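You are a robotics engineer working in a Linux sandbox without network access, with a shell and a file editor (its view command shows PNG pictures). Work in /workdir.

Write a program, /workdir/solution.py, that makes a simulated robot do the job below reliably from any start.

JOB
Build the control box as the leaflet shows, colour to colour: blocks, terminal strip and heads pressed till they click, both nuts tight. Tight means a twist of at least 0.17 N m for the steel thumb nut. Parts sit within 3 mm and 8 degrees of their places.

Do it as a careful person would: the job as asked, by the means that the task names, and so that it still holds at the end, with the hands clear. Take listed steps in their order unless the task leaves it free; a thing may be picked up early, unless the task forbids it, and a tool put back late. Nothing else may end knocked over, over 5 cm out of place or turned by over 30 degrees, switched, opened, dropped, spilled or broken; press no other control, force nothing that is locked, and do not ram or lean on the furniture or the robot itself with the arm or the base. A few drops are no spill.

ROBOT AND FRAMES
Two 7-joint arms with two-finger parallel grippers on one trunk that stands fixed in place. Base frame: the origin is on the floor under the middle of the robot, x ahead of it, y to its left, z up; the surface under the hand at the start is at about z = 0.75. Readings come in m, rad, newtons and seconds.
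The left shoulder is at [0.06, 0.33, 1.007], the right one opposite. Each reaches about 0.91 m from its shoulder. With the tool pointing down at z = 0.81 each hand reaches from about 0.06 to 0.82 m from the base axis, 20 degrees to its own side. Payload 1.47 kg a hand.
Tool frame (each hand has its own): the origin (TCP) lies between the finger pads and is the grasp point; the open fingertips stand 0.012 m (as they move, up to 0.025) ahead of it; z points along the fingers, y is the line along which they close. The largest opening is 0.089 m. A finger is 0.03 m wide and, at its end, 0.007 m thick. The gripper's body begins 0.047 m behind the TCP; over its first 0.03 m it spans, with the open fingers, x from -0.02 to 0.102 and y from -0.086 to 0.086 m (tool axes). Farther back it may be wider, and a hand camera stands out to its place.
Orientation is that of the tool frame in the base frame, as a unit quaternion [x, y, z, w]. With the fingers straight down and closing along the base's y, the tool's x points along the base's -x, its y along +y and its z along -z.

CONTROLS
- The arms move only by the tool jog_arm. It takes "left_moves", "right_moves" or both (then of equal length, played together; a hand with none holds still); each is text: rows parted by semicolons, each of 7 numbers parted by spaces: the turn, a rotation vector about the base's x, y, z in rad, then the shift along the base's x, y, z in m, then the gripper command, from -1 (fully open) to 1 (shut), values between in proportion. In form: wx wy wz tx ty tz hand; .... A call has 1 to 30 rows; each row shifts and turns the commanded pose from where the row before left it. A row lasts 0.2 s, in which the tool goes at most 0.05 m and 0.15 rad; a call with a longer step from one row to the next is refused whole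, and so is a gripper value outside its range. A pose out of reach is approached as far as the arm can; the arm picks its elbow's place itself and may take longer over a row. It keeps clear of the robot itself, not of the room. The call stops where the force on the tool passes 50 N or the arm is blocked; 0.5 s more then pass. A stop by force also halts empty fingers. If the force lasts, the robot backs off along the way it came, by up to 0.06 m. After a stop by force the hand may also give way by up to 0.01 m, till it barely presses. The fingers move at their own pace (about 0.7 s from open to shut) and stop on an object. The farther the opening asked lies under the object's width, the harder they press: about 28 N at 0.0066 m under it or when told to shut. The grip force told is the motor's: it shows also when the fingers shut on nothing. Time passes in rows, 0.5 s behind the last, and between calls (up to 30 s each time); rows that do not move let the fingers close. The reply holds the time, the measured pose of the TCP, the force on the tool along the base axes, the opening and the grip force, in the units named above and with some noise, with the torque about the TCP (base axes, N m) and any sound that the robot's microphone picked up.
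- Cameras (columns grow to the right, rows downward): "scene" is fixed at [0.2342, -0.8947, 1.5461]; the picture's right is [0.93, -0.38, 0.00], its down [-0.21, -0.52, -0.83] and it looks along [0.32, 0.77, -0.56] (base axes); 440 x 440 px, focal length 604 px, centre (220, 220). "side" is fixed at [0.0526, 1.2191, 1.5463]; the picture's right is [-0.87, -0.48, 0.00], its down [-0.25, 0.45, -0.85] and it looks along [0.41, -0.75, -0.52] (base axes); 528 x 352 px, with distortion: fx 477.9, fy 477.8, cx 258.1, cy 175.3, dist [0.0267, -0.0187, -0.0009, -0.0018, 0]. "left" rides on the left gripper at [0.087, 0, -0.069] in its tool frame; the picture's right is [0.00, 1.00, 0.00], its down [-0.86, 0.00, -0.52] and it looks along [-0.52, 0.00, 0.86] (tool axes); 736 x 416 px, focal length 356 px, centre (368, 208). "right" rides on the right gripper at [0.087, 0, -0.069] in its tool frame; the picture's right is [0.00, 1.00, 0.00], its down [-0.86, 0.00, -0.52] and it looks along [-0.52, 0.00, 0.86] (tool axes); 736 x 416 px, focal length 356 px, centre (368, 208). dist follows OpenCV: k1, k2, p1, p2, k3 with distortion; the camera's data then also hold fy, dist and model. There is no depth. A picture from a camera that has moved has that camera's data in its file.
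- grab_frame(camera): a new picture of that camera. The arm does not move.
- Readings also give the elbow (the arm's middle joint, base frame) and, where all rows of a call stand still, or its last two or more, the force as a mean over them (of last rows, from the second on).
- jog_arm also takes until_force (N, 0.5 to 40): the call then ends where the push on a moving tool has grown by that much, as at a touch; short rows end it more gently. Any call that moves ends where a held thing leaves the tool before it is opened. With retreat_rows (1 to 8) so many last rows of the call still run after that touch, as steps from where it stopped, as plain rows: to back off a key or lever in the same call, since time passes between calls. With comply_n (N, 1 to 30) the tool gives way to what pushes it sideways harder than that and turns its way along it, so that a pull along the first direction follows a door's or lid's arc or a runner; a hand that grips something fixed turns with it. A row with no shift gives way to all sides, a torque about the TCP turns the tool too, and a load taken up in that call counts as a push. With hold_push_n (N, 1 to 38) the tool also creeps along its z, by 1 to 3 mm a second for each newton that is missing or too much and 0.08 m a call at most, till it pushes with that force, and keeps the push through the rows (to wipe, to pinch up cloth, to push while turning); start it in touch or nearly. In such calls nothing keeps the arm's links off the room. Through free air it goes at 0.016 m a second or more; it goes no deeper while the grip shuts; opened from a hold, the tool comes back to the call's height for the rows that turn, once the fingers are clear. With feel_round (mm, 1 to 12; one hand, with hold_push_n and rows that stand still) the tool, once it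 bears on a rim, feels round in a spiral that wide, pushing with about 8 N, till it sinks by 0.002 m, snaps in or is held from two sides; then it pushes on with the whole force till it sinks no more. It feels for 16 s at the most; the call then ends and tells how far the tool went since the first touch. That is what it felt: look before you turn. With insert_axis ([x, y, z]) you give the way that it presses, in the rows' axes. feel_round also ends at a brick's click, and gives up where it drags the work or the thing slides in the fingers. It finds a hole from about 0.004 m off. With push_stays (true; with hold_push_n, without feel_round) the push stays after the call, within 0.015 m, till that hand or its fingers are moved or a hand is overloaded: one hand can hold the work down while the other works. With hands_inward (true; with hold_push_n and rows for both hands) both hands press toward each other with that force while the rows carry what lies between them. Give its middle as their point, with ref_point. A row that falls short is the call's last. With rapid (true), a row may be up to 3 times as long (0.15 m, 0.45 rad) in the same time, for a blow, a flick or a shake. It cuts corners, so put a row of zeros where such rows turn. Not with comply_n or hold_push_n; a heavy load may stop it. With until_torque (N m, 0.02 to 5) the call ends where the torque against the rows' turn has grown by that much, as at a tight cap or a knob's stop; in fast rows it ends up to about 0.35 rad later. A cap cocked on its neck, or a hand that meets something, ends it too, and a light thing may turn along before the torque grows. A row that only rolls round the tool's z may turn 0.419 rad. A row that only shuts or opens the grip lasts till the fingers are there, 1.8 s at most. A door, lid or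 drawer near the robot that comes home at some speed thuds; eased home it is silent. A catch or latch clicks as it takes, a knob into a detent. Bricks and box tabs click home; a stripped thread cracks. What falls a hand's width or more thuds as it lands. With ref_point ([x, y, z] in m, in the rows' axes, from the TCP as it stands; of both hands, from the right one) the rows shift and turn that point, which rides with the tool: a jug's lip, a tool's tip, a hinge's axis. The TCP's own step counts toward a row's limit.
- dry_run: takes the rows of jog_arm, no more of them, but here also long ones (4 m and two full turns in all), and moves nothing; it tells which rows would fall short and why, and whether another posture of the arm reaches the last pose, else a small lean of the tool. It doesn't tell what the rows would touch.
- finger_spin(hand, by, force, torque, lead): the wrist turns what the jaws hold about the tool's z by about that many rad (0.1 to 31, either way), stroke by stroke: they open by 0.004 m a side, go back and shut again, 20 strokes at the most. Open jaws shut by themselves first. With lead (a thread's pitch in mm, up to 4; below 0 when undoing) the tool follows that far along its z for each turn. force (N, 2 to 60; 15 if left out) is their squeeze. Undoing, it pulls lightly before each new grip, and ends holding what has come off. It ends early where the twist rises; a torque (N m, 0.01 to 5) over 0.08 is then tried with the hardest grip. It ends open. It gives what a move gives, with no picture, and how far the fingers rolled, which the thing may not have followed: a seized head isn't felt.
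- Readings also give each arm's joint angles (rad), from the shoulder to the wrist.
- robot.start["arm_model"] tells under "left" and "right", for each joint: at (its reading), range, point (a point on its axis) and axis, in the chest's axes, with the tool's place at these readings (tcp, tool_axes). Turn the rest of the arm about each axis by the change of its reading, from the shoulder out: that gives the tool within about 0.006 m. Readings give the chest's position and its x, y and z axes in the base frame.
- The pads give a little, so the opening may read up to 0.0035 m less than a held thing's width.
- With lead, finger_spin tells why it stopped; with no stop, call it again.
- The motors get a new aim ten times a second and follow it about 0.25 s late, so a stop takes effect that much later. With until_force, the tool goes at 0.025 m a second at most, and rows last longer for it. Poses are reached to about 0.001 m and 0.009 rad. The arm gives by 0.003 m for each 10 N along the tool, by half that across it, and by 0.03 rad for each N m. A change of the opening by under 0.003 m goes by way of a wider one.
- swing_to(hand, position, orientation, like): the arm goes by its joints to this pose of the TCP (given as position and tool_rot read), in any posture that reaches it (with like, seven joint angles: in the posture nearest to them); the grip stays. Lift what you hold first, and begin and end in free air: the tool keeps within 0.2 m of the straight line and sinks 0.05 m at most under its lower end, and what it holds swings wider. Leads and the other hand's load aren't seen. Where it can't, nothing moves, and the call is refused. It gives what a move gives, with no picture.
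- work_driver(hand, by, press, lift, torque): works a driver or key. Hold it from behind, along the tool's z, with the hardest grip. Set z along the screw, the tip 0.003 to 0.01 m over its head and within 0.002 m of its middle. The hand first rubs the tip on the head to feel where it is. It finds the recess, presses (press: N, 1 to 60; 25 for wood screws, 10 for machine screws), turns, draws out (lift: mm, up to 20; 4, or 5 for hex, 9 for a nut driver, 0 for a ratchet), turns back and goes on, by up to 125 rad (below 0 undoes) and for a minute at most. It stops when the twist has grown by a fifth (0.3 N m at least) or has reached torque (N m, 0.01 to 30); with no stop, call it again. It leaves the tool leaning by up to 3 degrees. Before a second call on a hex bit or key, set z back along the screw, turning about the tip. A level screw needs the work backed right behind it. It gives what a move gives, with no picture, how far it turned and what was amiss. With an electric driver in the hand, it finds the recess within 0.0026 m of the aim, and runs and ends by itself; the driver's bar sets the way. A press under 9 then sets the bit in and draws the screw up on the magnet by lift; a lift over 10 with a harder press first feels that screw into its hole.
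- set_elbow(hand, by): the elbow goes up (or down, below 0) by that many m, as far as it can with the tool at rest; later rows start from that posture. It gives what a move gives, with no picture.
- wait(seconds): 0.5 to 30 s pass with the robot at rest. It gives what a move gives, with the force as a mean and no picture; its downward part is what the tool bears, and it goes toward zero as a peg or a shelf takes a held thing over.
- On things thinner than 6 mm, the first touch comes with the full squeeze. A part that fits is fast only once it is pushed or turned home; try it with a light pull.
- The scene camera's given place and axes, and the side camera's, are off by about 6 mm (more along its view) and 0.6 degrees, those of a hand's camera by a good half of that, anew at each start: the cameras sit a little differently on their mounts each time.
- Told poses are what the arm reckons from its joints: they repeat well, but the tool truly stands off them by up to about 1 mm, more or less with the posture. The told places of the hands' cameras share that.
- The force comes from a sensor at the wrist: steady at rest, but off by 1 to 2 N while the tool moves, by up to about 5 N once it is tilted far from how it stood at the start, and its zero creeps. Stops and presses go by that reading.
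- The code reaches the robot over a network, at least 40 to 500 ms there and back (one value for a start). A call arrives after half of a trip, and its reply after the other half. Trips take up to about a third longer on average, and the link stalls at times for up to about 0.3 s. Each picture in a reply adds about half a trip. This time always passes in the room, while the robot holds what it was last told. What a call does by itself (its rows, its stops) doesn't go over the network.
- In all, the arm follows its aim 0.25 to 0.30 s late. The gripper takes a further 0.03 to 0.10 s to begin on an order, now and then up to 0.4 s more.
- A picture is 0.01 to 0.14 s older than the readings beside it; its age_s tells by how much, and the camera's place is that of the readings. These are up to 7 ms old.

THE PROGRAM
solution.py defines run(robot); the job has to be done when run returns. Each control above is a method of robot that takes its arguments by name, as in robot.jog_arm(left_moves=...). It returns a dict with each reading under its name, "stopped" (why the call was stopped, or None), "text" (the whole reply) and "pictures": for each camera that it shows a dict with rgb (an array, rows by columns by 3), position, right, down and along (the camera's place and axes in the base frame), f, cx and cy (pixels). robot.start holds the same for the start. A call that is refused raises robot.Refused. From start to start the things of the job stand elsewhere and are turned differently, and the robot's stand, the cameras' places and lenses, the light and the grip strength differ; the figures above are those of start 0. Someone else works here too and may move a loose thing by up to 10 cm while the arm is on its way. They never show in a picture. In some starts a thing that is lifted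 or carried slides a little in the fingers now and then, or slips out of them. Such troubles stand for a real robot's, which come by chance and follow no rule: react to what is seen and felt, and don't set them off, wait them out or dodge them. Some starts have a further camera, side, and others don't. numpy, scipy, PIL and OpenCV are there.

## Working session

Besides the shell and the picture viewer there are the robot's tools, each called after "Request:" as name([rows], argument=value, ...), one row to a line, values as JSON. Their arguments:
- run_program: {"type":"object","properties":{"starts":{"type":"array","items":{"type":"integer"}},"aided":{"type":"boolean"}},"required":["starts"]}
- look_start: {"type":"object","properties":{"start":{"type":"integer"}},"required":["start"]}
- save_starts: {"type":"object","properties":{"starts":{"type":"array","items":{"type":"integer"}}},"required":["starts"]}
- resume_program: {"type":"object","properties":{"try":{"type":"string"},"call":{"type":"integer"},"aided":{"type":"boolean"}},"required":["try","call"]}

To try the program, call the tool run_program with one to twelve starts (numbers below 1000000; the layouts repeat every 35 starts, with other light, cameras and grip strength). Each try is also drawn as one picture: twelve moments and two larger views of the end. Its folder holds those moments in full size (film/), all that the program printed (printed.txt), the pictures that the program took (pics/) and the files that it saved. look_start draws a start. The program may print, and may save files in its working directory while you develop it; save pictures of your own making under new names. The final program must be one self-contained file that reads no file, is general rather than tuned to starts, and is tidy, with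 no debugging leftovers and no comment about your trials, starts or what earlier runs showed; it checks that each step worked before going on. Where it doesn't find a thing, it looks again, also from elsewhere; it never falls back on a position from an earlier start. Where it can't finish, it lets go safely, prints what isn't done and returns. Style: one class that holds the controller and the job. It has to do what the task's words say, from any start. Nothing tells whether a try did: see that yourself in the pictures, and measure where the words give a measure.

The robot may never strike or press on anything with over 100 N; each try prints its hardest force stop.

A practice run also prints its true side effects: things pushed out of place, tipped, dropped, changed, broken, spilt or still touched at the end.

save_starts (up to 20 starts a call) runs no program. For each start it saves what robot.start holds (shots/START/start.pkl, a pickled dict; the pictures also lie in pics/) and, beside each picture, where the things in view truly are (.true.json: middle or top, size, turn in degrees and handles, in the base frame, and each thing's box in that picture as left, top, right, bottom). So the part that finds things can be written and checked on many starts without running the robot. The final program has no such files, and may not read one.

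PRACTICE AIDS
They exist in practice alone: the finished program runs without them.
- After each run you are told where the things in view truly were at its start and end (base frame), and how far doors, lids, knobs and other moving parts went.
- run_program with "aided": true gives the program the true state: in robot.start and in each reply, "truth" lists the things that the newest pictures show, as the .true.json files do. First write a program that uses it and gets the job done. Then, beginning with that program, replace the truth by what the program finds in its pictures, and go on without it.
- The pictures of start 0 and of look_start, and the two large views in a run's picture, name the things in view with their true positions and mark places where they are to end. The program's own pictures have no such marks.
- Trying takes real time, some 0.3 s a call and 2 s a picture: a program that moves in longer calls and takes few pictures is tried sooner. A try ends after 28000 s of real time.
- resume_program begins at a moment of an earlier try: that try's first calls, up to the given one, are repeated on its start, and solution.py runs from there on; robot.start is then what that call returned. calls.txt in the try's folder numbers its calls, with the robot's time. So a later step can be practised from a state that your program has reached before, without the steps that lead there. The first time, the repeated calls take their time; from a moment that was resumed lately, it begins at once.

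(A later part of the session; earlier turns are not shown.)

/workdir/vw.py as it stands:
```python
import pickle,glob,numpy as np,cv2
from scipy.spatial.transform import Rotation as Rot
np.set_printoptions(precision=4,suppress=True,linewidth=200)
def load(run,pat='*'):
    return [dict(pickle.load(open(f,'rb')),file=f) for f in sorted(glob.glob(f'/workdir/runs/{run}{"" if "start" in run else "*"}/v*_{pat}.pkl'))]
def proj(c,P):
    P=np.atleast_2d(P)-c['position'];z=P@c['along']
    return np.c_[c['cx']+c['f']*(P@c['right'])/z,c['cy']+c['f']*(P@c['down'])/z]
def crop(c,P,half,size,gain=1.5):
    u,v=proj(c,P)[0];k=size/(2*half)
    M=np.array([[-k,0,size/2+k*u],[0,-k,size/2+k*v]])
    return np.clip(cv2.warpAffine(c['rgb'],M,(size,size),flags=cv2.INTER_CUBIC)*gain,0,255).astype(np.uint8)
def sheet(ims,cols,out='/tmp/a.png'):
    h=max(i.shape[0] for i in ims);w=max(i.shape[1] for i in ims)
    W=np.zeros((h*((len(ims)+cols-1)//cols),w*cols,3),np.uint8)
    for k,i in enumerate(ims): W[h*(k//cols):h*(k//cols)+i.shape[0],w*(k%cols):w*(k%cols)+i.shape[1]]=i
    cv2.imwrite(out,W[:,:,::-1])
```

```bash
cd /workdir && cat src/f_job.py
```

```text
# ---------------------------------------------------------------- the job

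SURVEYS = [[(x, 0.45) for x in (0.36, 0.49, 0.62, 0.75)] + [(x, 0.15) for x in (0.75, 0.62, 0.49, 0.36)],
           [(x, y) for y in (0.55, 0.3, 0.05) for x in (0.32, 0.45, 0.58, 0.71)]]
SURVEY_GAPS = (0.045, 0.015, 0.089, 0.005, 0.075, 0.01, 0.06, 0.025)
NUDGES = MM * np.array([(0, 0), (0, 0), (1.2, 0), (-1.2, 0), (0, 1.2), (0, -1.2), (2.2, 0), (-2.2, 0)])
RESTS = [np.eye(4), turn(y=np.pi / 2), turn(x=np.pi), turn(x=np.pi / 2), turn(y=-np.pi / 2), turn(x=-np.pi / 2)]
SEEN_WELL = 0.55
RELEASE = 7 * MM
NUT_TORQUE = 0.25


class BoxBuilder:
    """Works with one hand at a time. A step that goes wrong raises RuntimeError and is tried again."""

    def __init__(self, robot):
        self.robot = robot
        self.reading = robot.start
        self.hand = HANDS[0]
        self.openings = dict.fromkeys(HANDS, OPEN)
        self.mounts = dict.fromkeys(HANDS, CAMERA)
        self.things = []
        self.mat = self.furniture = self.last_view = None
        self.anchor = None              # the part by which the box is seen: the base, later the cover
        self.held = self.grip = None    # the part in the fingers, and its pose in the tool's frame

    # ------------------------------------------------------------ state

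    @property
    def tool(self):
        pose = shift(*self.reading[f"{self.hand}_position"])
        pose[:3, :3] = Rotation.from_quat(self.reading[f"{self.hand}_tool_rot"]).as_matrix()
        return pose

    @property
    def gap(self):
        return self.reading[f"{self.hand}_finger_gap"]

    @property
    def box(self):
        return self.anchor.pose @ inverse(self.anchor.seat)

    def standing(self, but=None):
        return [thing for thing in self.things if thing is not but and thing is not self.held and not thing.lost]

    def bodies(self, view, but):
        """What may hide a part in a view."""
        bodies = [(thing.kind.mesh, thing.pose) for thing in self.standing(but) if apart(thing.pose, view.tool) < 0.35]
        return bodies + ([(self.held.kind.mesh, view.tool @ self.grip)] if self.held and self.held is not but else [])

    def set_pose(self, thing, pose):
        thing.pose, thing.lost = pose, False
        if thing is self.anchor:
            box = self.box
            for other in self.things:
                if other.seat is not None:
                    other.pose = box @ other.seat

    # ------------------------------------------------------------ moving

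    def jog(self, poses, **options):
        """Plays one row for each tool pose, and tells why it stopped early, if it did."""
        command = np.clip(1 - 2 * self.openings[self.hand] / OPEN, -1, 1)
        rows = [" ".join(f"{value:.5f}" for value in (*step_between(a, b), command))
                for a, b in zip([self.tool] + poses, poses)]
        gap = self.gap
        for first in range(0, len(rows), 30):
            self.reading = self.robot.jog_arm(**{f"{self.hand}_moves": ";".join(rows[first:first + 30])}, **options)
            if self.held and self.gap < min(gap - 0.003, 0.009):
                self.held.pose, self.held.lost = level(self.tool @ self.grip, TABLE), True
                name, self.held = self.held.kind.name, None
                raise RuntimeError(f"the {name} slipped out of the fingers")
            if self.reading["stopped"]:
                break
        return self.reading["stopped"]

    def follow(self, poses):
        stopped = self.jog(poses + poses[-1:])
        if stopped:
            raise RuntimeError(stopped)

    def move(self, goal):
        self.follow(between(self.hand, self.tool, goal))

    def lower(self, goal, force, step=2 * MM):
        """Goes straight to the goal, or till it meets that force; tells whether it did meet it."""
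        way = step_between(self.tool, goal)
        rows = int(min(np.linalg.norm(way[3:]) / step, 28)) + 1
        return bool(self.jog([stepped(self.tool, way * (row + 1) / rows) for row in range(rows)], until_force=force))

    def set_fingers(self, opening):
        self.openings[self.hand] = opening
        self.jog([self.tool] * 2)

    def let_go(self):
        self.set_pose(self.held, self.tool @ self.grip)
        self.held = None
        self.set_fingers(min(self.gap + RELEASE, OPEN))

    def overhead(self, tool):
        """The tool pose, raised till the hand and its load pass over everything near."""
        gap = max(self.gap, self.openings[self.hand])
        lowest, span = underside(tool, gap).min(), 0.09
        if self.held:
            lowest = min(lowest, carry(tool @ self.grip, self.held.kind.hull)[:, 2].min())
            span = max(span, self.held.kind.high[0] + 0.05)
        points = np.concatenate([carry(thing.pose, thing.kind.cloud) for thing in self.standing()])
        near = np.linalg.norm(points[:, :2] - tool[:2, 3], axis=1) < span + 0.03
        return raised(tool, max(0, points[near, 2].max(initial=TABLE + 0.04) + 0.015 - lowest))

    def room_for(self, tool):
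        """How far the hand and its load stay from the furniture at a tool pose."""
        points = self.furniture[np.linalg.norm(self.furniture - tool[:3, 3], axis=1) < 0.35]
        room = clearances(self.hand, tool, max(self.gap, self.openings[self.hand]), points).min(initial=1)
        if self.held:
            outside = abs(carry(inverse(tool @ self.grip), points)) - self.held.kind.high
            room = min(room, outside.max(1).min(initial=1))
        return room

    def travel(self, goal):
        """Goes up, across and round the furniture to a pose over the goal."""
        def drawn_in(tool, by):
            outward = (tool[:3, 3] - SHOULDERS[self.hand]) * [1, 1, 0]
            return shift(*-unit(outward) * np.clip(np.linalg.norm(outward) - 0.42, 0, by)) @ tool

        ends = self.overhead(self.tool), self.overhead(goal)
        enough = min(0.03, *map(self.room_for, ends)) - 3 * MM
        routes = []
        for by in (0, 0.06, 0.12, 0.2, 0.3):
            corners = [self.tool, drawn_in(self.tool, by), drawn_in(goal, by), goal]
            route = [ends[0]] + [self.overhead(pose) for a, b in zip(corners, corners[1:]) for pose in between(self.hand, a, b)]
            unreachable = sum(reach_left(self.hand, pose) < 0 for pose in route)
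            routes.append((min(enough, *map(self.room_for, route)) - 0.01 * unreachable, route))
            if routes[-1][0] >= enough:
                break
        route = max(routes, key=lambda item: item[0])[1]
        self.follow([pose for a, b in zip([self.tool] + route, route) for pose in between(self.hand, a, b)])

    def swing(self, outward, distance=0.45):
        """Takes the plain elbow-up posture, high over the bench."""
        position = SHOULDERS[self.hand] + [distance * np.cos(outward), distance * np.sin(outward), 0.07]
        goal = tool_at(position, outward)
        if self.furniture is None:
            self.move(raised(self.tool, max(0, position[2] - self.tool[2, 3])))
        else:
            self.travel(goal)
        self.reading = self.robot.swing_to(
            hand=self.hand, position=position.tolist(), orientation=Rotation.from_matrix(goal[:3, :3]).as_quat().tolist(),
            like=[float(-SIDES[self.hand] * outward), 0, 0, 1.8, 0, 1.4, 0])

    def park(self):
        self.swing(0.9 * SIDES[self.hand])

    def use(self, hand):
        if hand != self.hand:
            self.park()
            self.hand = hand
        elif abs(self.reading[f"{hand}_joint angles"][2]) > 1.1:
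            self.swing(bearing(hand, self.tool[:3, 3]), 0.52)

    # ------------------------------------------------------------ looking

    def look(self):
        self.reading = self.robot.wait(seconds=0.5)
        picture = self.robot.grab_frame(camera=self.hand)["pictures"][self.hand]
        self.last_view = make_view(picture, self.tool[:3, 3], self.gap, self.mounts[self.hand])
        return self.last_view

    def survey(self, places):
        """Pictures straight down on the whole bench; they also tell how the cameras sit."""
        views = []
        for self.hand in HANDS:
            own = []
            for index, (x, y) in enumerate(places):
                self.openings[self.hand] = SURVEY_GAPS[index % len(SURVEY_GAPS)]
                self.move(tool_at((x, y * SIDES[self.hand], TABLE + 0.33), 0, 0.54))
                own.append(self.look())
            self.mounts[self.hand] = fit_mount(own)
            for view in own:
                view.pose = view.tool @ self.mounts[self.hand]
            self.park()
            views += own
        return views

    def take_stock(self):
        for self.hand in HANDS:
            self.park()
        views = []
        for places in SURVEYS:
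            views += self.survey(places)
            self.things = find_kit(views)
            if len(self.things) == len(STEPS) + 1:
                break
        self.anchor = next((thing for thing in self.things if thing.kind is BASE), None)
        if not self.anchor:
            raise RuntimeError("the base is nowhere to be seen")
        self.anchor.seat = np.eye(4)
        self.mat = mat_cells(views, self.things)
        self.furniture = furniture_cloud(self.mat)

    def strays(self, view, thing, within, rests=RESTS[:1], spread=STANDING):
        """Sightings of a part's kind on the mat where no other part is known to be."""
        others = [other for other in self.standing(thing) if other.seat is None or thing is not self.anchor]
        on_mat = CELLS[self.mat][:, :2]
        return [fit for fit in sightings(view, thing.kind, [(o.kind.mesh, o.pose) for o in others], rests, spread)
                if apart(fit.pose, thing.pose) < within and not any(overlapping(fit, other) for other in others)
                and abs(on_mat - fit.pose[:2, 3]).max(1).min() < CELL]

    def locate(self, view, thing):
        """Measures a part where it was, else looks for it nearby; tells whether it was seen."""
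        height = TABLE + (0 if thing.seat is None else thing.seat[2, 3])
        plain = tilt(thing.pose) < 0.08 and abs(thing.pose[2, 3] - height) < 0.004
        fit = fit_pose(view, thing.kind, level(thing.pose, height) if plain else thing.pose,
                       self.bodies(view, thing), STANDING if plain else FREE)
        if fit.support < 0.7:
            moved = [other for other in self.strays(view, thing, 0.16, [shift(z=height - TABLE)]) if other.seen > 30]
            fit = max([fit] + [other for other in moved if other.support > 0.62], key=lambda fit: fit.support)
        if fit.support > SEEN_WELL:
            self.set_pose(thing, fit.pose)
        return fit.support > SEEN_WELL

    def check_surroundings(self, target):
        """Looks at a part and its neighbours; tells whether all of them are still where they were."""
        view = self.look()
        near = [thing for thing in self.standing(target)
                if (thing.seat is None or thing is self.anchor) and apart(thing.pose, view.tool) < 0.25]
        before = [(thing, thing.pose) for thing in near + [target] if thing]
        if self.held:
            self.measure_grip(view)
        if target and not self.locate(view, target):
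            target.lost = True
            raise RuntimeError(f"the {target.kind.name} is not where it was")
        for thing in near:
            self.locate(view, thing)
        return all(apart(thing.pose, pose) < 0.007 for thing, pose in before)

    def search(self, thing):
        """Looks from several places for a part that was moved or has fallen."""
        rests = RESTS[:1 if thing.kind.high[0] > 0.1 else {ROUND: 3, 2: 4, 1: 6}[thing.kind.ways]]
        if thing is self.anchor:
            rests = [shift(z=thing.seat[2, 3])]
        self.use(min(HANDS, key=lambda hand: np.linalg.norm(SHOULDERS[hand] - thing.pose[:3, 3])))
        for dx, dy, height in ((0, 0, 0.14), (0, 0, 0.3), (-0.1, 0, 0.2), (0, 0.12, 0.2), (0, -0.12, 0.2), (0.1, 0, 0.3)):
            spot = np.clip(thing.pose[:2, 3] + (dx - 0.07, dy), (0.3, -0.6), (0.7, 0.6))
            self.openings[self.hand] = OPEN
            self.travel(tool_at((*spot, TABLE + height), 0, 0.4))
            view = self.look()
            fit = max(self.strays(view, thing, 1.0, rests), key=lambda fit: fit.support, default=None)
            if fit and fit.support > 0.65:
                return self.set_pose(thing, fit.pose)
        raise RuntimeError(f"the {thing.kind.name} is nowhere to be seen")

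    def measure_grip(self, view):
        """Measures how the held part sits in the fingers."""
        def fit(guess, spread, reaches):
            return fit_pose(view, self.held.kind, guess, others, np.array(spread), reaches, view.tool[:3, :3])

        others, expected = self.bodies(view, self.held), view.tool @ self.grip
        firm = fit(expected, (0.004, 0.01, 0.01, 0.003, 0.0004, 0.0002), (10, 5, 3, 2))
        slid = fit(expected, (0.004, 0.15, 0.01, 0.006, 0.0004, 0.005), (28, 20, 12, 6, 3, 2))
        best = slid if slid.support > firm.support + 0.05 else firm
        if best.support < 0.4:
            raise RuntimeError(f"the {self.held.kind.name} does not sit as it was gripped")
        self.grip = inverse(view.tool) @ best.pose

    def vantage(self, tool, seat):
        """A pose near the tool pose from which the held part leaves enough of the box in sight."""
        def cost(pose):
            if effort(self.hand, pose) == np.inf or self.room_for(pose) < 0.008:
                return np.inf
            view = Record(**{**vars(self.last_view), "tool": pose, "pose": pose @ self.mounts[self.hand]})
            bodies = [(self.anchor.kind.mesh, self.anchor.pose), (finger_mesh(self.gap), pose)] + self.bodies(view, self.anchor)
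            far_end = carry(self.box @ seat, (self.held.kind.high[0], 0, 0))
            return doubt(view, bodies, far_end) + 0.002 * apart(pose, tool)

        offsets = (0, 0), (-0.04, 0), (-0.09, 0), (0, 0.04), (0, -0.04), (0, 0.08), (0, -0.08)
        return min((self.overhead(shift(*(tool[:2, :2] @ offset)) @ tool) for offset in offsets), key=cost)

    # ------------------------------------------------------------ planning

    def hindrance(self, hand, tool, gap, thing):
        """The cost of what crowds the hand at a pose, and a loose part that is in its way, if any."""
        if underside(tool, gap)[1:].min() < TABLE + 0.004 or reach_left(hand, raised(tool, 0.06)) < 0:
            return np.inf, None
        points = self.furniture[np.linalg.norm(self.furniture - tool[:3, 3], axis=1) < 0.35]
        room = clearances(hand, tool, gap, points).min(initial=1)
        cost, blocker = np.inf if room < 0.006 else 2 * max(0, 1 - room / 0.03), None
        for other in self.standing(thing):
            if cost < np.inf and apart(other.pose, tool) < other.kind.high[0] + 0.13 + 0.2 * lean_of(tool):
                room = clearances(hand, tool, gap, carry(other.pose, other.kind.cloud)).min()
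                cost += (1.5 if other.seat is None or thing.seat is None else 0.6) * np.clip(1 - room / 0.01, 0, 1) ** 2
< truncated lines 294-320 >
...options = [(effort(hand, grasp.tool) + 0.1 * (hand != self.hand), hand, grasp)
                   for grasp in grasps_of(thing) for hand in HANDS]
        best, known = Record(cost=np.inf), {}
        for least, hand, grasp in sorted(options, key=lambda option: option[0]):
            if least >= best.cost:
                break
            grip = inverse(grasp.tool) @ thing.pose
            release = self.plan_release(hand, thing, grip, grasp.width, goals, known)
            for margin, extra in ((0.014, 0), (0.006, 0.5)):
                if least + release.cost + extra < best.cost:
                    cost, blocker = self.hindrance(hand, grasp.tool, grasp.width + margin, thing)
                    if least + release.cost + extra + cost < best.cost:
                        best = Record(cost=least + release.cost + extra + cost, thing=thing, hand=hand, grip=grip,
                                      width=grasp.width, opening=grasp.width + margin, goal=release.goal,
                                      blocker=blocker or release.blocker)
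        return best

    def seat_goals(self, kind, seat):
        """The poses in which a part is let go on the box. A nut is spun about the tool's own axis."""
        return [Record(pose=raised(self.box @ seat @ turn(z=2 * np.pi * way / kind.ways), kind.short), cost=0,
                       most_lean=0.05 if kind is NUT else 0.33) for way in range(kind.ways)]

    def hands_for(self, kind, seat):
        """The hands that can put a part on its seat with the tool upright."""
        part = Record(kind=kind, pose=np.eye(4), seat=seat)
        grasp = [grasp for grasp in grasps_of(part) if lean_of(grasp.tool) < 0.01][-1]
        goals = self.seat_goals(kind, seat)
        if kind is NUT and any(clearances(HANDS[0], goal.pose @ grasp.tool, 0.04, self.furniture).min() < 0.008 for goal in goals):
            return []
        return [hand for hand in HANDS if reach_left(hand, raised(goals[0].pose @ grasp.tool, 0.06)) > 0.004
                and self.plan_release(hand, part, inverse(grasp.tool), grasp.width, goals, {}).cost < np.inf]

    def free_room(self, thing):
        """For each cell, how far it is from the edge of the mat and from all but this part."""
        others = [distance_from(other.kind, other.pose) for other in self.standing(thing)]
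        if thing is not self.anchor:
            others.append(distance_from(GLAND, self.box @ shift(0.14)))
        return np.min(others + [ndimage.distance_transform_edt(self.mat) * CELL - 0.01], axis=0)

    def bench_goals(self, thing, turns, costs_at):
        """Free places for a part on the bench; costs_at adds a cost for each cell at a given turn."""
        room, goals = self.free_room(thing), []
        for way in turns:
            way = raised(way, TABLE - carry(way, thing.kind.hull)[:, 2].min())
            points, radius = spine(thing.kind, way)
            spare = np.min([ndimage.shift(room, -point / CELL, order=0) for point in points], axis=0) - radius
            cost = np.where(spare > 0.006, 3 * np.clip(1 - spare / 0.04, 0, 1) ** 2, np.inf) + costs_at(way)
            for hand in HANDS:
                distance = np.linalg.norm((CELLS - SHOULDERS[hand])[..., :2], axis=2)
                for low, high in ((0.25, 0.45), (0.45, 0.58), (0.58, 0.68)):
                    own = np.where((distance > low) & (distance < high), cost, np.inf)
                    if own.min() < np.inf:
                        spot = CELLS.reshape(-1, 3)[own.argmin(), :2]
                        goals.append(Record(pose=shift(*spot) @ way, cost=own.min(), most_lean=1.1))
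        return goals

    def stopover_goals(self, thing):
        """Free places where a part stands upright within reach of a hand that can fit it."""
        seats = [seat for kind, seat in STEPS if kind is thing.kind and not any(t.seat is seat for t in self.things)]
        target = self.box @ seats[0]
        distance = np.array([np.linalg.norm((CELLS - SHOULDERS[hand])[..., :2], axis=2)
                             for hand in self.hands_for(thing.kind, seats[0]) or HANDS])
        here, there = (np.linalg.norm(CELLS[..., :2] - pose[:2, 3], axis=2) for pose in (thing.pose, target))
        cost = np.where(((distance > 0.27) & (distance < 0.67)).any(0), 1.5 * here + there, np.inf)
        if thing is not self.held and tilt(thing.pose) < 0.4:
            cost[here < 0.04] = np.inf
        rests = RESTS[:1] if tilt(thing.pose) < 2.2 else [RESTS[1], RESTS[3]]
        turns = [turn(z=heading(target) + way * np.pi / 6) @ rest for way in range(12) for rest in rests]
        weight = 0.15 if thing.kind.ways == 1 else 0
        return self.bench_goals(thing, turns, lambda way: cost + weight * abs(wrap(heading(way) - heading(target))))

    def base_goals(self):
        """Places for the base where every seat is in reach, with few parts to hand over."""
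        far = ndimage.distance_transform_edt(self.mat | (np.cumsum(self.mat, axis=0) <= 20)) * CELL

        def costs_at(way):
            cost = 2 * np.linalg.norm(CELLS[..., :2] - self.box[:2, 3], axis=2) + 0.3 * abs(wrap(heading(way) - heading(self.box)))
            for x in (-0.1, 0, 0.14):
                offset = carry(way, (x, 0, 0)) * [1, 1, 0]
                distance = np.array([np.linalg.norm((CELLS + offset - SHOULDERS[hand])[..., :2], axis=2) for hand in HANDS])
                cost = cost + np.choose(((distance > 0.25) & (distance < 0.66)).sum(0), (np.inf, 0.6, 0))
                cost[ndimage.shift(far, -offset[:2] / CELL, order=0) < 0.12] = np.inf
            return cost

        return self.bench_goals(self.anchor, [turn(z=way * np.pi / 18) for way in range(36)], costs_at)

    # ------------------------------------------------------------ handling

    def pick(self, plan):
        """Takes a part as planned; tells whether it did, or found the bench changed."""
        thing = plan.thing
        self.use(plan.hand)
        self.move(self.overhead(self.tool))
        self.openings[self.hand] = plan.opening
        self.travel(thing.pose @ inverse(plan.grip))
        if not self.check_surroundings(thing):
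            return False
        tool = thing.pose @ inverse(plan.grip)
        for height in (carry(thing.pose, thing.kind.hull)[:, 2].max() + 0.003 - underside(tool, plan.opening)[0], 0):
            if self.lower(raised(tool, height), 5, 4 * MM) and self.tool[2, 3] > tool[2, 3] + 1.5 * MM:
                raise RuntimeError(f"the fingers met something on the way to the {thing.kind.name}")
        self.set_fingers(0)
        if not -0.004 < self.gap - plan.width < 0.002:
            self.set_fingers(plan.opening)
            raise RuntimeError(f"the fingers did not close on the {thing.kind.name} as expected")
        self.held, self.grip = thing, inverse(self.tool) @ thing.pose
        self.grip[1, 3] = plan.grip[1, 3]
        return True

    def release_pose(self, goals):
        release = self.plan_release(self.hand, self.held, self.grip, self.gap, goals, {})
        if release.cost == np.inf or release.blocker:
            raise RuntimeError(f"there is no way to let go of the {self.held.kind.name} as it is held")
        return release.goal

    def put_down(self, goals_now):
        """Sets the held part on a free place of the bench."""
        for _ in range(3):
            goal = self.release_pose(goals_now())
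            self.travel(goal @ inverse(self.grip))
            if self.check_surroundings(None):
                break
        self.lower(raised(goal @ inverse(self.grip), 0.006), 5, 4 * MM)
        self.lower(raised(goal @ inverse(self.grip), -0.004), 2.5, MM)
        self.let_go()

    def make_way(self, plan):
        """Carries out a plan that ends on the bench, or first moves what is in its way."""
        for _ in range(3):
            if plan.cost < np.inf and plan.blocker:
                plan = self.plan(plan.blocker, self.stopover_goals(plan.blocker))
        if plan.cost == np.inf or plan.blocker:
            raise RuntimeError("no hand can get at the part")
        if self.pick(plan):
            self.put_down(self.base_goals if plan.thing is self.anchor else lambda: self.stopover_goals(plan.thing))

    def insert(self, seat):
        """Brings the held part over its seat and lowers it in, trying again if it lands on a rim."""
        kind = self.held.kind
        for _ in range(3):
            place = inverse(self.box) @ self.release_pose(self.seat_goals(kind, seat))
            self.travel(self.vantage(self.box @ place @ inverse(self.grip), seat))
            if self.check_surroundings(self.anchor):
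                break
        place = inverse(self.box) @ self.release_pose(
            [min(self.seat_goals(kind, seat), key=lambda goal: abs(goal.pose - self.box @ place).sum())])

        def aim(height):
            return raised(self.box @ place @ inverse(self.grip), height)

        def height_left():
            return self.tool[2, 3] - aim(0)[2, 3]

        entry = kind.entry - kind.short
        self.travel(aim(entry))
        for nudge in NUDGES:
            self.move(aim(entry + 0.012))
            view = self.look()
            self.measure_grip(view)
            self.set_pose(self.anchor, fit_pose(view, self.anchor.kind, self.anchor.pose, self.bodies(view, self.anchor),
                                                KNOWN, (5, 3, 2)).pose)
            aside = shift(*(self.tool[:2, :2] @ nudge))
            for height in (0.008, 0.005, 0.003):
                self.move(aside @ aim(entry + height))
                if height < 0.008 and apart(self.tool @ self.grip, aside @ self.box @ place) < 0.3 * MM:
                    break
            for force in (3, 7):
                self.lower(raised(self.tool, -height_left() - 2 * MM), force)
                if height_left() < 2.5 * MM:
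                    return
            self.move(raised(self.tool, entry + 0.006 - height_left()))
        raise RuntimeError(f"the {kind.name} does not go into its place")

    def press_home(self):
        for force in (14, 19, 24):
            if "snap" in self.reading.get("heard", ""):
                return
            self.lower(raised(self.tool, -0.022), force, MM)
        if "snap" not in self.reading.get("heard", ""):
            raise RuntimeError(f"the {self.held.kind.name} did not click")

    def tighten(self):
        """Spins the held nut down its stud till the wrist feels the torque."""
        nut, self.held = self.held, None
        nut.pose = self.tool @ self.grip
        for _ in range(7):
            self.reading = self.robot.finger_spin(hand=self.hand, by=12, force=15, torque=NUT_TORQUE, lead=1.0)
            if self.reading["stopped"]:
                break
        stopped = self.reading["stopped"] or "it turns on and on"
        self.set_fingers(2 * NUT.high[0] + 0.01)
        if "torque asked" not in stopped:
            nut.lost = True
            raise RuntimeError(f"the nut is not tight: {stopped}")

    def confirm(self, thing, seat):
        """Checks in a picture that a part sits in its place."""
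        self.move(self.overhead(self.tool))
        view = self.look()
        self.locate(view, self.anchor)
        place = self.box @ seat
        fit = fit_pose(view, thing.kind, place, self.bodies(view, thing), SEATED)
        if fit.support < 0.35:
            thing.lost = True
            raise RuntimeError(f"the {thing.kind.name} is not to be seen in its place")
        thing.pose = fit.pose
        if np.linalg.norm((fit.pose - place)[:3, 3]) > 3 * MM or tilt(fit.pose) > np.radians(8):
            raise RuntimeError(f"the {thing.kind.name} does not sit right")

    def fit_part(self, kind, seat):
        """Makes one move toward getting a part of this kind on the seat; tells whether it is there."""
        for thing in self.things:
            if thing.lost and (thing.kind is kind or thing is self.anchor):
                self.search(thing)
        loose = [thing for thing in self.standing() if thing.seat is None]
        in_the_way = [thing for thing in loose if thing.kind is not kind
                      and overlapping(thing, Record(kind=kind, pose=self.box @ seat), 1.0)]
        parts = in_the_way or [thing for thing in loose if thing.kind is kind]
        if not parts:
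            raise RuntimeError(f"no {kind.name} was found")
        plan = min((self.plan(thing, [] if in_the_way else self.seat_goals(kind, seat)) for thing in parts), key=cost_of)
        if plan.cost > 4:
            stopover = min((self.plan(thing, self.stopover_goals(thing)) for thing in parts), key=cost_of)
            if stopover.cost + 2.5 < plan.cost or plan.cost == np.inf:
                return self.make_way(stopover)
        if plan.blocker:
            return self.make_way(plan)
        if not self.pick(plan):
            return False
        self.insert(seat)
        if kind.clicks:
            self.press_home()
        if kind is NUT:
            self.tighten()
        else:
            self.let_go()
        self.confirm(plan.thing, seat)
        plan.thing.seat = seat
        if kind is COVER:
            self.anchor = plan.thing
        return True

    def place_base(self):
        """Moves the base only if some seat on it is out of reach; tells whether all are in reach."""
        if self.anchor.lost:
            self.search(self.anchor)
        if all(self.hands_for(kind, seat) for kind, seat in STEPS):
            return True
        return self.make_way(self.plan(self.anchor, self.base_goals()))

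    def empty_hand(self):
        if self.held:
            thing = self.held
            thing.pose = self.tool @ self.grip
            self.put_down(self.base_goals if thing is self.anchor else lambda: self.stopover_goals(thing))

    def persist(self, step, *arguments):
        """Repeats a step till it tells that it is done."""
        reason = "it took too many moves"
        for _ in range(12):
            try:
                self.empty_hand()
                if step(*arguments):
                    return
            except (RuntimeError, self.robot.Refused) as setback:
                reason = setback
        raise RuntimeError(reason)

    def build(self):
        steps = list(STEPS)
        try:
            self.take_stock()
            self.persist(self.place_base)
            while steps:
                self.persist(self.fit_part, *steps[0])
                steps.pop(0)
            print("The control box is built.")
        except (RuntimeError, self.robot.Refused) as reason:
            print(f"Stopped, as {reason}. Not fitted: {', '.join(kind.name for kind, _ in steps)}.")
        try:
            if self.held:
                self.lower(raised(self.tool, TABLE - self.tool[2, 3]), 3)
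                self.let_go()
            self.park()
        except (RuntimeError, self.robot.Refused) as reason:
            print(f"The hand could not be taken clear: {reason}.")


def run(robot):
    BoxBuilder(robot).build()
```

```bash
cd /workdir && cat dev/wrap.py dev/env.py dev/t4.py mk.sh
```

```text
# ================= development wrapper =================
import pickle as _pk, time as _time, traceback as _tb, os as _os
np.set_printoptions(precision=4, suppress=True, linewidth=200)
def L(*a): open('log.txt', 'a').write(' '.join(map(str, a)) + '\n')
_KINDS = {k.name: k for k in [BASE] + [k for k, _ in STEPS]}
def _P(p): return '(%.4f %.4f %.4f y%.1f t%.1f)' % (*p[:3, 3], np.degrees(heading(p)), np.degrees(tilt(p)))
class _Robot:
    def __init__(s, r, n=0): s.r, s.start, s.Refused, s.n, s.b = r, r.start, r.Refused, n, None
    def __getattr__(s, name):
        def call(**k):
            s.n += 1; r = getattr(s.r, name)(**k); h = s.b.hand
            if name == 'grab_frame':
                c = dict(r['pictures'][k['camera']]); c['rgb'] = cv2.imencode('.png', c['rgb'])[1]
                _pk.dump(dict(cam=c, hand=h, read={a: v for a, v in s.b.reading.items() if a not in ('pictures', 'text', 'truth')}, truth=r.get('truth'), state=_state(s.b)), open('v%04d_look.pkl' % s.n, 'wb'))
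                L('    #%d look' % s.n)
            elif name != 'wait':
                st = (r['stopped'] or '').replace("the force on the tool changed by as much as was asked; the commanded pose now lies on the row's line, as far along as the tool got", 'TOUCH')
                ex = {a: v for a, v in r.items() if not (a.startswith(('left', 'right', 'chest', 'stopped')) or a in ('text', 'truth', 'pictures', 't'))}
                L('      #%d' % s.n, name[:5], h[0], k.get('until_force', ''), 't', r['t'], r[h + '_position'], 'F', r[h + '_ft_force'], 'gap', r[h + '_finger_gap'], 'q', ' '.join('%.1f' % q for q in r[h + '_joint angles']), st, ex or '')
            return r
        return call
def _idx(l, x): return next((i for i, t in enumerate(l) if t is x), None)
def _state(b):
    d = {k: v for k, v in vars(b).items() if k not in ('robot', 'reading', 'things', 'anchor', 'held', 'last_view')}
    d.update(things=[{**vars(t), 'kind': t.kind.name, 'step': _idx([s for _, s in STEPS], t.seat)} for t in b.things], anchor=_idx(b.things, b.anchor), held=_idx(b.things, b.held))
    return d
def _restore(b, d):
    vars(b).update(d); b.things = [Record(**{**t, 'kind': _KINDS[t['kind']], 'seat': t['seat'] if t['step'] is None else STEPS[t['step']][1]}) for t in d['things']]
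    b.anchor = None if d['anchor'] is None else b.things[d['anchor']]; b.held = None if d['held'] is None else b.things[d['held']]
def _trace(name, before=None, after=None):
    f = getattr(BoxBuilder, name)
    def g(s, *a, **k):
        if before: L(before(s, *a))
        try: r = f(s, *a, **k)
        except Exception as e:
            if not getattr(e, 'told', 0): L('!! SETBACK #%d in' % s.robot.n, name, repr(e)); e.told = 1
            raise
        if after: L(after(s, r, *a))
        return r
    setattr(BoxBuilder, name, g)
_fit_pose = fit_pose
def fit_pose(view, kind, guess, *a, **k):
    import sys
    r = _fit_pose(view, kind, guess, *a, **k); who = sys._getframe(1).f_code.co_name
    if who in ('fit', 'insert', 'confirm') or who == 'locate' and (apart(guess, view.tool) < .03 + kind.high[0] or r.seen > 40 and r.support < .7):
        L('    ~', who, kind.name, 'sup %.2f n %d' % (r.support, r.seen), _P(r.pose), 'd', (step_between(guess, r.pose) * 1000).round(1))
    return r
_trace('take_stock', after=lambda s, r: 'STOCK ' + '; '.join('%s %.2f %s' % (t.kind.name, t.score, t.pose[:2, 3].round(3)) for t in s.things))
_trace('fit_part', lambda s, k, seat: '== %s x%.0f  #%d t %.0f cpu %.0f' % (k.name, seat[0, 3] * 1000, s.robot.n, s.reading['t'], _time.process_time()))
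_trace('pick', lambda s, p: '  pick %s %s %s cost %.2f lean %.2f open %.0f w %.0f -> %s' % (p.thing.kind.name, p.hand, _P(p.thing.pose), p.cost, lean_of(p.thing.pose @ inverse(p.grip)), p.opening * 1000, p.width * 1000, _P(p.goal)))
_trace('put_down', lambda s, *a: '  put_down')
_trace('search', lambda s, t: '  search ' + t.kind.name + _P(t.pose), lambda s, r, t: '  found ' + _P(t.pose))
for _n in ('insert', 'place_base', 'empty_hand', 'persist', 'park'): _trace(_n)
RESUME = None
def run(robot):
    r = _Robot(robot); b = r.b = BoxBuilder(r)
    if RESUME:
        d = _pk.loads(RESUME[1]); r.n = RESUME[0]; _restore(b, d); b.take_stock = b.look; b.place_base = lambda: True
        fp = b.fit_part; b.fit_part = lambda k, seat: any(t.seat is seat for t in b.things) or fp(k, seat)
        _s = _state
        globals()['_state'] = lambda b: {k: v for k, v in _s(b).items() if not callable(v)}
    try: b.build()
    except Exception: L(_tb.format_exc()); raise
    L('END t', b.reading['t'], 'cpu', _time.process_time())
import sys,glob,time,pickle; sys.path.insert(0,'/workdir')
from vw import load,sheet
for f in sorted(glob.glob('/workdir/src/*.py')): exec(compile(open(f).read(),f,'exec'))
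np.set_printoptions(precision=4,suppress=True,linewidth=200)
KINDS=[BASE]+list({k.name:k for k,_ in STEPS}.values())
TN={'base':'control box base','cover':'control box cover','red block':'contact block','green block':'contact block','blue block':'contact block','thumb nut':'steel thumb nut','collar':'button collar','mushroom head':'stop mushroom','start head':'start button head'}
def mv(v,mount=CAMERA): return make_view(v['cam'],v['read'][v['hand']+'_position'],v['read'][v['hand']+'_finger_gap'],mount)
def overlay(view,bodies,half=None,size=360,reach=2):
    P=pixels_of(view,carry(inverse(view.pose)@bodies[0][1],bodies[0][0].points)).clip(0,[735,415]);(u,v)=(P.min(0)+P.max(0))/2
    half=half or np.ptp(P,axis=0).max()*.6+8
    k=size/(2*half);M=np.array([[-k,0,size/2+k*u],[0,-k,size/2+k*v]])
    im=(255*np.clip(cv2.warpAffine(view.image,M,(size,size),flags=cv2.INTER_CUBIC)/255,0,1)**.7).astype(np.uint8)
    e=match_edges(view,bodies+[view.fingers],reach)
    for p,w,b in zip(e.pixels,e.weight,e.border): cv2.circle(im,tuple(np.round(M@[*p,1]*16).astype(int)),14,(255,0,255) if w>.2 else (0,255,255) if b else (255,255,255),-1,cv2.LINE_AA,4)
    return im
PAL=np.array([[117,150,128],[0,0,0],[220,220,220],[255,0,0],[0,200,0],[0,0,255],[255,128,0],[255,255,0]],np.uint8)
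exec(open('/workdir/dev/env.py').read())
K={k.name:k for k in KINDS}
class Sim(BoxBuilder):
    def pick(s,p):
        print('   ',p.thing.kind.name,p.hand[0],'cost %.1f lean %.2f/%.2f w %.0f+%.0f'%(p.cost,lean_of(p.thing.pose@inverse(p.grip)),lean_of(p.goal@inverse(p.grip)),p.width*1000,(p.opening-p.width)*1000),'%.1fs'%(time.time()-s.t0),end='');s.t0=time.time()
        s.p=p;s.hand=p.hand;s.set_pose(p.thing,p.goal);return True
    def put_down(s,g): print(' RELAY',s.p.goal[:2,3],round(np.degrees(heading(s.p.goal))))
    def insert(s,seat): print()
    press_home=tighten=let_go=lambda s:None
    confirm=lambda *a:None
for run in sys.argv[1:]:
    T,mat=pickle.load(open(f'/workdir/dev/{run}.pkl','rb'));print(run)
    b=Sim(Record(start={},Refused=KeyError));b.things=[Record(kind=K[n],pose=p,seat=None,lost=False) for n,p in T];b.mat=mat;b.furniture=furniture_cloud(mat)
    b.anchor=[t for t in b.things if t.kind is BASE][0];b.anchor.seat=np.eye(4);b.t0=time.time()
    try:
        for i in range(6):
            if b.place_base(): break
        for st in STEPS:
            for i in range(5):
                if b.fit_part(*st): break
    except RuntimeError as e: print('FAIL',e)
#!/bin/bash
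# mk.sh [final] : build solution.py (with the dev logging wrapper unless 'final')
cd /workdir; cat src/*.py > solution.py; [ "$1" = final ] || cat dev/wrap.py >> solution.py; python -m py_compile solution.py; wc -l solution.py
```

```bash
cd /workdir && sed -n 288,325p src/f_job.py; cat tr.py; cat vw.py; ls runs | tail -20
```

```text
        room = clearances(hand, tool, gap, points).min(initial=1)
        cost, blocker = np.inf if room < 0.006 else 2 * max(0, 1 - room / 0.03), None
        for other in self.standing(thing):
            if cost < np.inf and apart(other.pose, tool) < other.kind.high[0] + 0.13 + 0.2 * lean_of(tool):
                room = clearances(hand, tool, gap, carry(other.pose, other.kind.cloud)).min()
                cost += (1.5 if other.seat is None or thing.seat is None else 0.6) * np.clip(1 - room / 0.01, 0, 1) ** 2
                if other.seat is not None and room < 0:
                    cost = np.inf
                elif other.seat is None and room < 1.5 * MM:
                    cost, blocker = cost + 5 + 40 * other.kind.high[0], other
        return cost, blocker

    def plan_release(self, hand, thing, grip, width, goals, known):
        """The best of the goals at which a hand can let go of a part that it holds in this way."""
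        options = []
        for goal in goals:
            tool = goal.pose @ inverse(grip)
            if lean_of(tool) <= goal.most_lean and abs(tool[2, 1]) < 0.2:
                options.append((goal.cost + 1.5 * effort(hand, tool), tool, goal))
        best = Record(cost=np.inf)
        for least, tool, goal in sorted(options, key=lambda option: option[0]):
            if least >= best.cost:
                break
            key = hand, tuple(tool.round(3).ravel())
            if key not in known:
                known[key] = self.hindrance(hand, tool, width + RELEASE, thing)
            if least + known[key][0] < best.cost:
                best = Record(cost=least + known[key][0], blocker=known[key][1], goal=goal.pose)
        return best

    def plan(self, thing, goals):
        """The hand and the grasp that bring a part most easily to one of the goals."""
        options = [(effort(hand, grasp.tool) + 0.1 * (hand != self.hand), hand, grasp)
                   for grasp in grasps_of(thing) for hand in HANDS]
        best, known = Record(cost=np.inf), {}
        for least, hand, grasp in sorted(options, key=lambda option: option[0]):
            if least >= best.cost:
                break
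import json,glob,pickle
import numpy as np
def truth(s):
    out=[]
    for f in sorted(glob.glob(f'shots/{s}/pics/*.true.json')):
        for t in json.load(open(f))['things']:
            if not any(o['name']==t['name'] and o['centre']==t['centre'] for o in out): out.append(t)
    return out
if __name__=='__main__':
  for s in range(35):
    T=truth(s)
    d=pickle.load(open(f'shots/{s}/start.pkl','rb'))
    print('---',s,len(T),d['left_position'],d['right_position'],d['chest position'],'side' in d)
    if s<4:
      for t in T: print('  ',{k:v for k,v in t.items() if k!='box'})
    else:
      for t in T:
        if 'box' in t['name']: print('  ',t['name'],t['centre'],t['size'],t['yaw'],t['foot_top_z'])
import pickle,glob,numpy as np,cv2
from scipy.spatial.transform import Rotation as Rot
np.set_printoptions(precision=4,suppress=True,linewidth=200)
def load(run,pat='*'):
    return [dict(pickle.load(open(f,'rb')),file=f) for f in sorted(glob.glob(f'/workdir/runs/{run}{"" if "start" in run else "*"}/v*_{pat}.pkl'))]
def proj(c,P):
    P=np.atleast_2d(P)-c['position'];z=P@c['along']
    return np.c_[c['cx']+c['f']*(P@c['right'])/z,c['cy']+c['f']*(P@c['down'])/z]
def crop(c,P,half,size,gain=1.5):
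    u,v=proj(c,P)[0];k=size/(2*half)
    M=np.array([[-k,0,size/2+k*u],[0,-k,size/2+k*v]])
    return np.clip(cv2.warpAffine(c['rgb'],M,(size,size),flags=cv2.INTER_CUBIC)*gain,0,255).astype(np.uint8)
def sheet(ims,cols,out='/tmp/a.png'):
    h=max(i.shape[0] for i in ims);w=max(i.shape[1] for i in ims)
    W=np.zeros((h*((len(ims)+cols-1)//cols),w*cols,3),np.uint8)
    for k,i in enumerate(ims): W[h*(k//cols):h*(k//cols)+i.shape[0],w*(k%cols):w*(k%cols)+i.shape[1]]=i
    cv2.imwrite(out,W[:,:,::-1])
003_start0
004_start0
005_start20
005_start22
005_start27
005_start5
006_start20
007_start20
008_start20
009_start20
010_start20
011_start0
011_start1
011_start17
011_start23
011_start31
011_start6
```

Request:
run_program(starts=[20,2,5], aided=true)

```text
start 20: the program ran to its end; ended at 577 s after 364 calls; force stops 0; side effects: none; picture: runs/012_start20/film.png
truly, at the start (base frame, m): control box base middle [0.519, -0.03, 0.781], turned -89.0 degrees; cable gland middle [0.345, 0.268, 0.758], turned 57.0 degrees; control box cover middle [0.453, 0.267, 0.775], turned 85.0 degrees; button collar middle [0.596, -0.227, 0.755], turned -145.0 degrees; plunger middle [0.48, -0.222, 0.77], turned -107.0 degrees; button collar middle [0.694, -0.435, 0.755], turned -32.0 degrees; plunger middle [0.602, -0.057, 0.77], turned 42.0 degrees; button collar middle [0.619, -0.11, 0.755], turned -90.0 degrees; pilot lamp middle [0.41, -0.203, 0.77], turned 131.0 degrees; contact block middle [0.696, 0.218, 0.768], turned 176.0 degrees; contact block middle [0.371, 0.201, 0.768], turned -110.0 degrees; contact block middle [0.338, -0.111, 0.768], turned 69.0 degrees; terminal strip middle [0.34, 0.032, 0.766], turned 71.0 degrees; steel thumb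 nut middle [0.564, -0.307, 0.757], turned -154.0 degrees; steel thumb nut middle [0.666, -0.294, 0.757], turned -178.0 degrees; stop mushroom middle [0.406, -0.089, 0.767], turned 124.0 degrees
truly, at the end (base frame, m): control box base middle [0.518, -0.025, 0.781], turned -90.0 degrees; cable gland middle [0.519, -0.154, 0.765], turned -90.0 degrees; control box cover middle [0.626, 0.12, 0.775], turned -90.0 degrees; button collar middle [0.596, -0.227, 0.755], turned -145.0 degrees; plunger middle [0.48, -0.222, 0.77], turned -107.0 degrees; button collar middle [0.694, -0.435, 0.755], turned -32.0 degrees; plunger middle [0.602, -0.057, 0.77], turned 42.0 degrees; button collar middle [0.619, -0.11, 0.755], turned -90.0 degrees; pilot lamp middle [0.41, -0.203, 0.77], turned 131.0 degrees; contact block middle [0.517, 0.027, 0.776], turned -90.0 degrees; contact block middle [0.518, -0.025, 0.776], turned -90.0 degrees; contact block middle [0.518, -0.077, 0.776], turned 90.0 degrees; terminal strip middle [0.518, -0.051, 0.774], turned 90.0 degrees; steel thumb nut middle [0.564, -0.307, 0.757], turned -154.0 degrees; steel thumb nut middle [0.666, -0.294, 0.757], turned -178.0 degrees; stop mushroom middle [0.406, -0.089, 0.767], turned 124.0 degrees
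Stopped, as the cover does not sit as it was gripped. Not fitted: cover, thumb nut, thumb nut, collar, collar, collar, plunger, plunger, pilot lamp, mushroom head, start head, lamp lens.

start 2: the program ran to its end; ended at 570 s after 249 calls; force stops 0; side effects: none; picture: runs/012_start2/film.png
truly, at the start (base frame, m): control box base middle [0.542, -0.048, 0.781], turned 87.0 degrees; cable gland middle [0.522, 0.109, 0.758], turned 76.0 degrees; control box cover middle [0.567, 0.424, 0.775], turned -155.0 degrees; button collar middle [0.662, -0.298, 0.755], turned -117.0 degrees; plunger middle [0.404, -0.126, 0.77], turned -57.0 degrees; button collar middle [0.656, -0.112, 0.755], turned -163.0 degrees; plunger middle [0.379, -0.198, 0.77], turned 152.0 degrees; button collar middle [0.449, -0.009, 0.755], turned 14.0 degrees; pilot lamp middle [0.543, -0.256, 0.77], turned -71.0 degrees; contact block middle [0.598, 0.192, 0.768], turned -15.0 degrees; contact block middle [0.514, 0.252, 0.768], turned -148.0 degrees; contact block middle [0.674, 0.241, 0.768], turned -123.0 degrees; terminal strip middle [0.376, -0.003, 0.766], turned 50.0 degrees; steel thumb nut middle [0.739, -0.161, 0.757], turned 125.0 degrees; steel thumb nut middle [0.432, 0.104, 0.757], turned 22.0 degrees; stop mushroom middle [0.442, -0.31, 0.767], turned -11.0 degrees
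truly, at the end (base frame, m): control box base middle [0.542, -0.049, 0.781], turned 86.0 degrees; cable gland middle [0.55, 0.08, 0.765], turned 86.0 degrees; control box cover middle [0.541, -0.049, 0.799], turned 86.0 degrees; button collar middle [0.662, -0.298, 0.755], turned -117.0 degrees; plunger middle [0.404, -0.126, 0.77], turned -57.0 degrees; button collar middle [0.656, -0.112, 0.755], turned -163.0 degrees; plunger middle [0.379, -0.198, 0.77], turned 152.0 degrees; button collar middle [0.449, -0.009, 0.755], turned 14.0 degrees; pilot lamp middle [0.543, -0.256, 0.77], turned -71.0 degrees; contact block middle [0.539, -0.101, 0.776], turned -94.0 degrees; contact block middle [0.542, -0.049, 0.776], turned -93.0 degrees; contact block middle [0.545, 0.003, 0.776], turned 87.0 degrees; terminal strip middle [0.543, -0.023, 0.774], turned 86.0 degrees; steel thumb nut middle [0.536, -0.146, 0.811], turned 174.0 degrees; steel thumb nut middle [0.528, -0.209, 0.757], turned -175.0 degrees; stop mushroom middle [0.442, -0.31, 0.767], turned -11.0 degrees
Stopped, as no hand can get at the part. Not fitted: thumb nut, collar, collar, collar, plunger, plunger, pilot lamp, mushroom head, start head, lamp lens.

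start 5: the program ran to its end; ended at 671 s after 378 calls; force stops 0; side effects: none; picture: runs/012_start5/film.png
truly, at the start (base frame, m): control box base middle [0.467, 0.101, 0.781], turned 92.0 degrees; cable gland middle [0.465, 0.348, 0.758], turned -111.0 degrees; control box cover middle [0.586, 0.34, 0.775], turned -101.0 degrees; button collar middle [0.65, -0.033, 0.755], turned -77.0 degrees; plunger middle [0.631, -0.187, 0.77], turned 97.0 degrees; button collar middle [0.36, 0.034, 0.755], turned -122.0 degrees; plunger middle [0.34, -0.144, 0.77], turned -45.0 degrees; button collar middle [0.684, -0.134, 0.755], turned 128.0 degrees; pilot lamp middle [0.402, 0.117, 0.77], turned 1.0 degrees; contact block middle [0.438, 0.277, 0.768], turned 18.0 degrees; contact block middle [0.449, 0.513, 0.768], turned -86.0 degrees; contact block middle [0.453, 0.402, 0.768], turned -174.0 degrees; terminal strip middle [0.358, 0.161, 0.766], turned -131.0 degrees; steel thumb nut middle [0.474, -0.087, 0.757], turned -47.0 degrees; steel thumb nut middle [0.487, -0.178, 0.757], turned -41.0 degrees; stop mushroom middle [0.679, 0.155, 0.767], turned -2.0 degrees
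truly, at the end (base frame, m): control box base middle [0.467, 0.101, 0.781], turned 92.0 degrees; cable gland middle [0.463, 0.23, 0.765], turned 92.0 degrees; control box cover middle [0.586, 0.34, 0.775], turned -101.0 degrees; button collar middle [0.65, -0.033, 0.755], turned -77.0 degrees; plunger middle [0.631, -0.187, 0.77], turned 97.0 degrees; button collar middle [0.36, 0.034, 0.755], turned -122.0 degrees; plunger middle [0.34, -0.144, 0.77], turned -45.0 degrees; button collar middle [0.684, -0.134, 0.755], turned 128.0 degrees; pilot lamp middle [0.402, 0.117, 0.77], turned 1.0 degrees; contact block middle [0.469, 0.049, 0.776], turned -88.0 degrees; contact block middle [0.467, 0.101, 0.776], turned -88.0 degrees; contact block middle [0.465, 0.153, 0.776], turned 92.0 degrees; terminal strip middle [0.466, 0.127, 0.774], turned -88.0 degrees; steel thumb nut middle [0.474, -0.087, 0.757], turned -47.0 degrees; steel thumb nut middle [0.487, -0.178, 0.757], turned -41.0 degrees; stop mushroom middle [0.679, 0.155, 0.767], turned -2.0 degrees
Stopped, as there is no way to let go of the terminal strip as it is held. Not fitted: terminal strip, cover, thumb nut, thumb nut, collar, collar, collar, plunger, plunger, pilot lamp, mushroom head, start head, lamp lens.
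```

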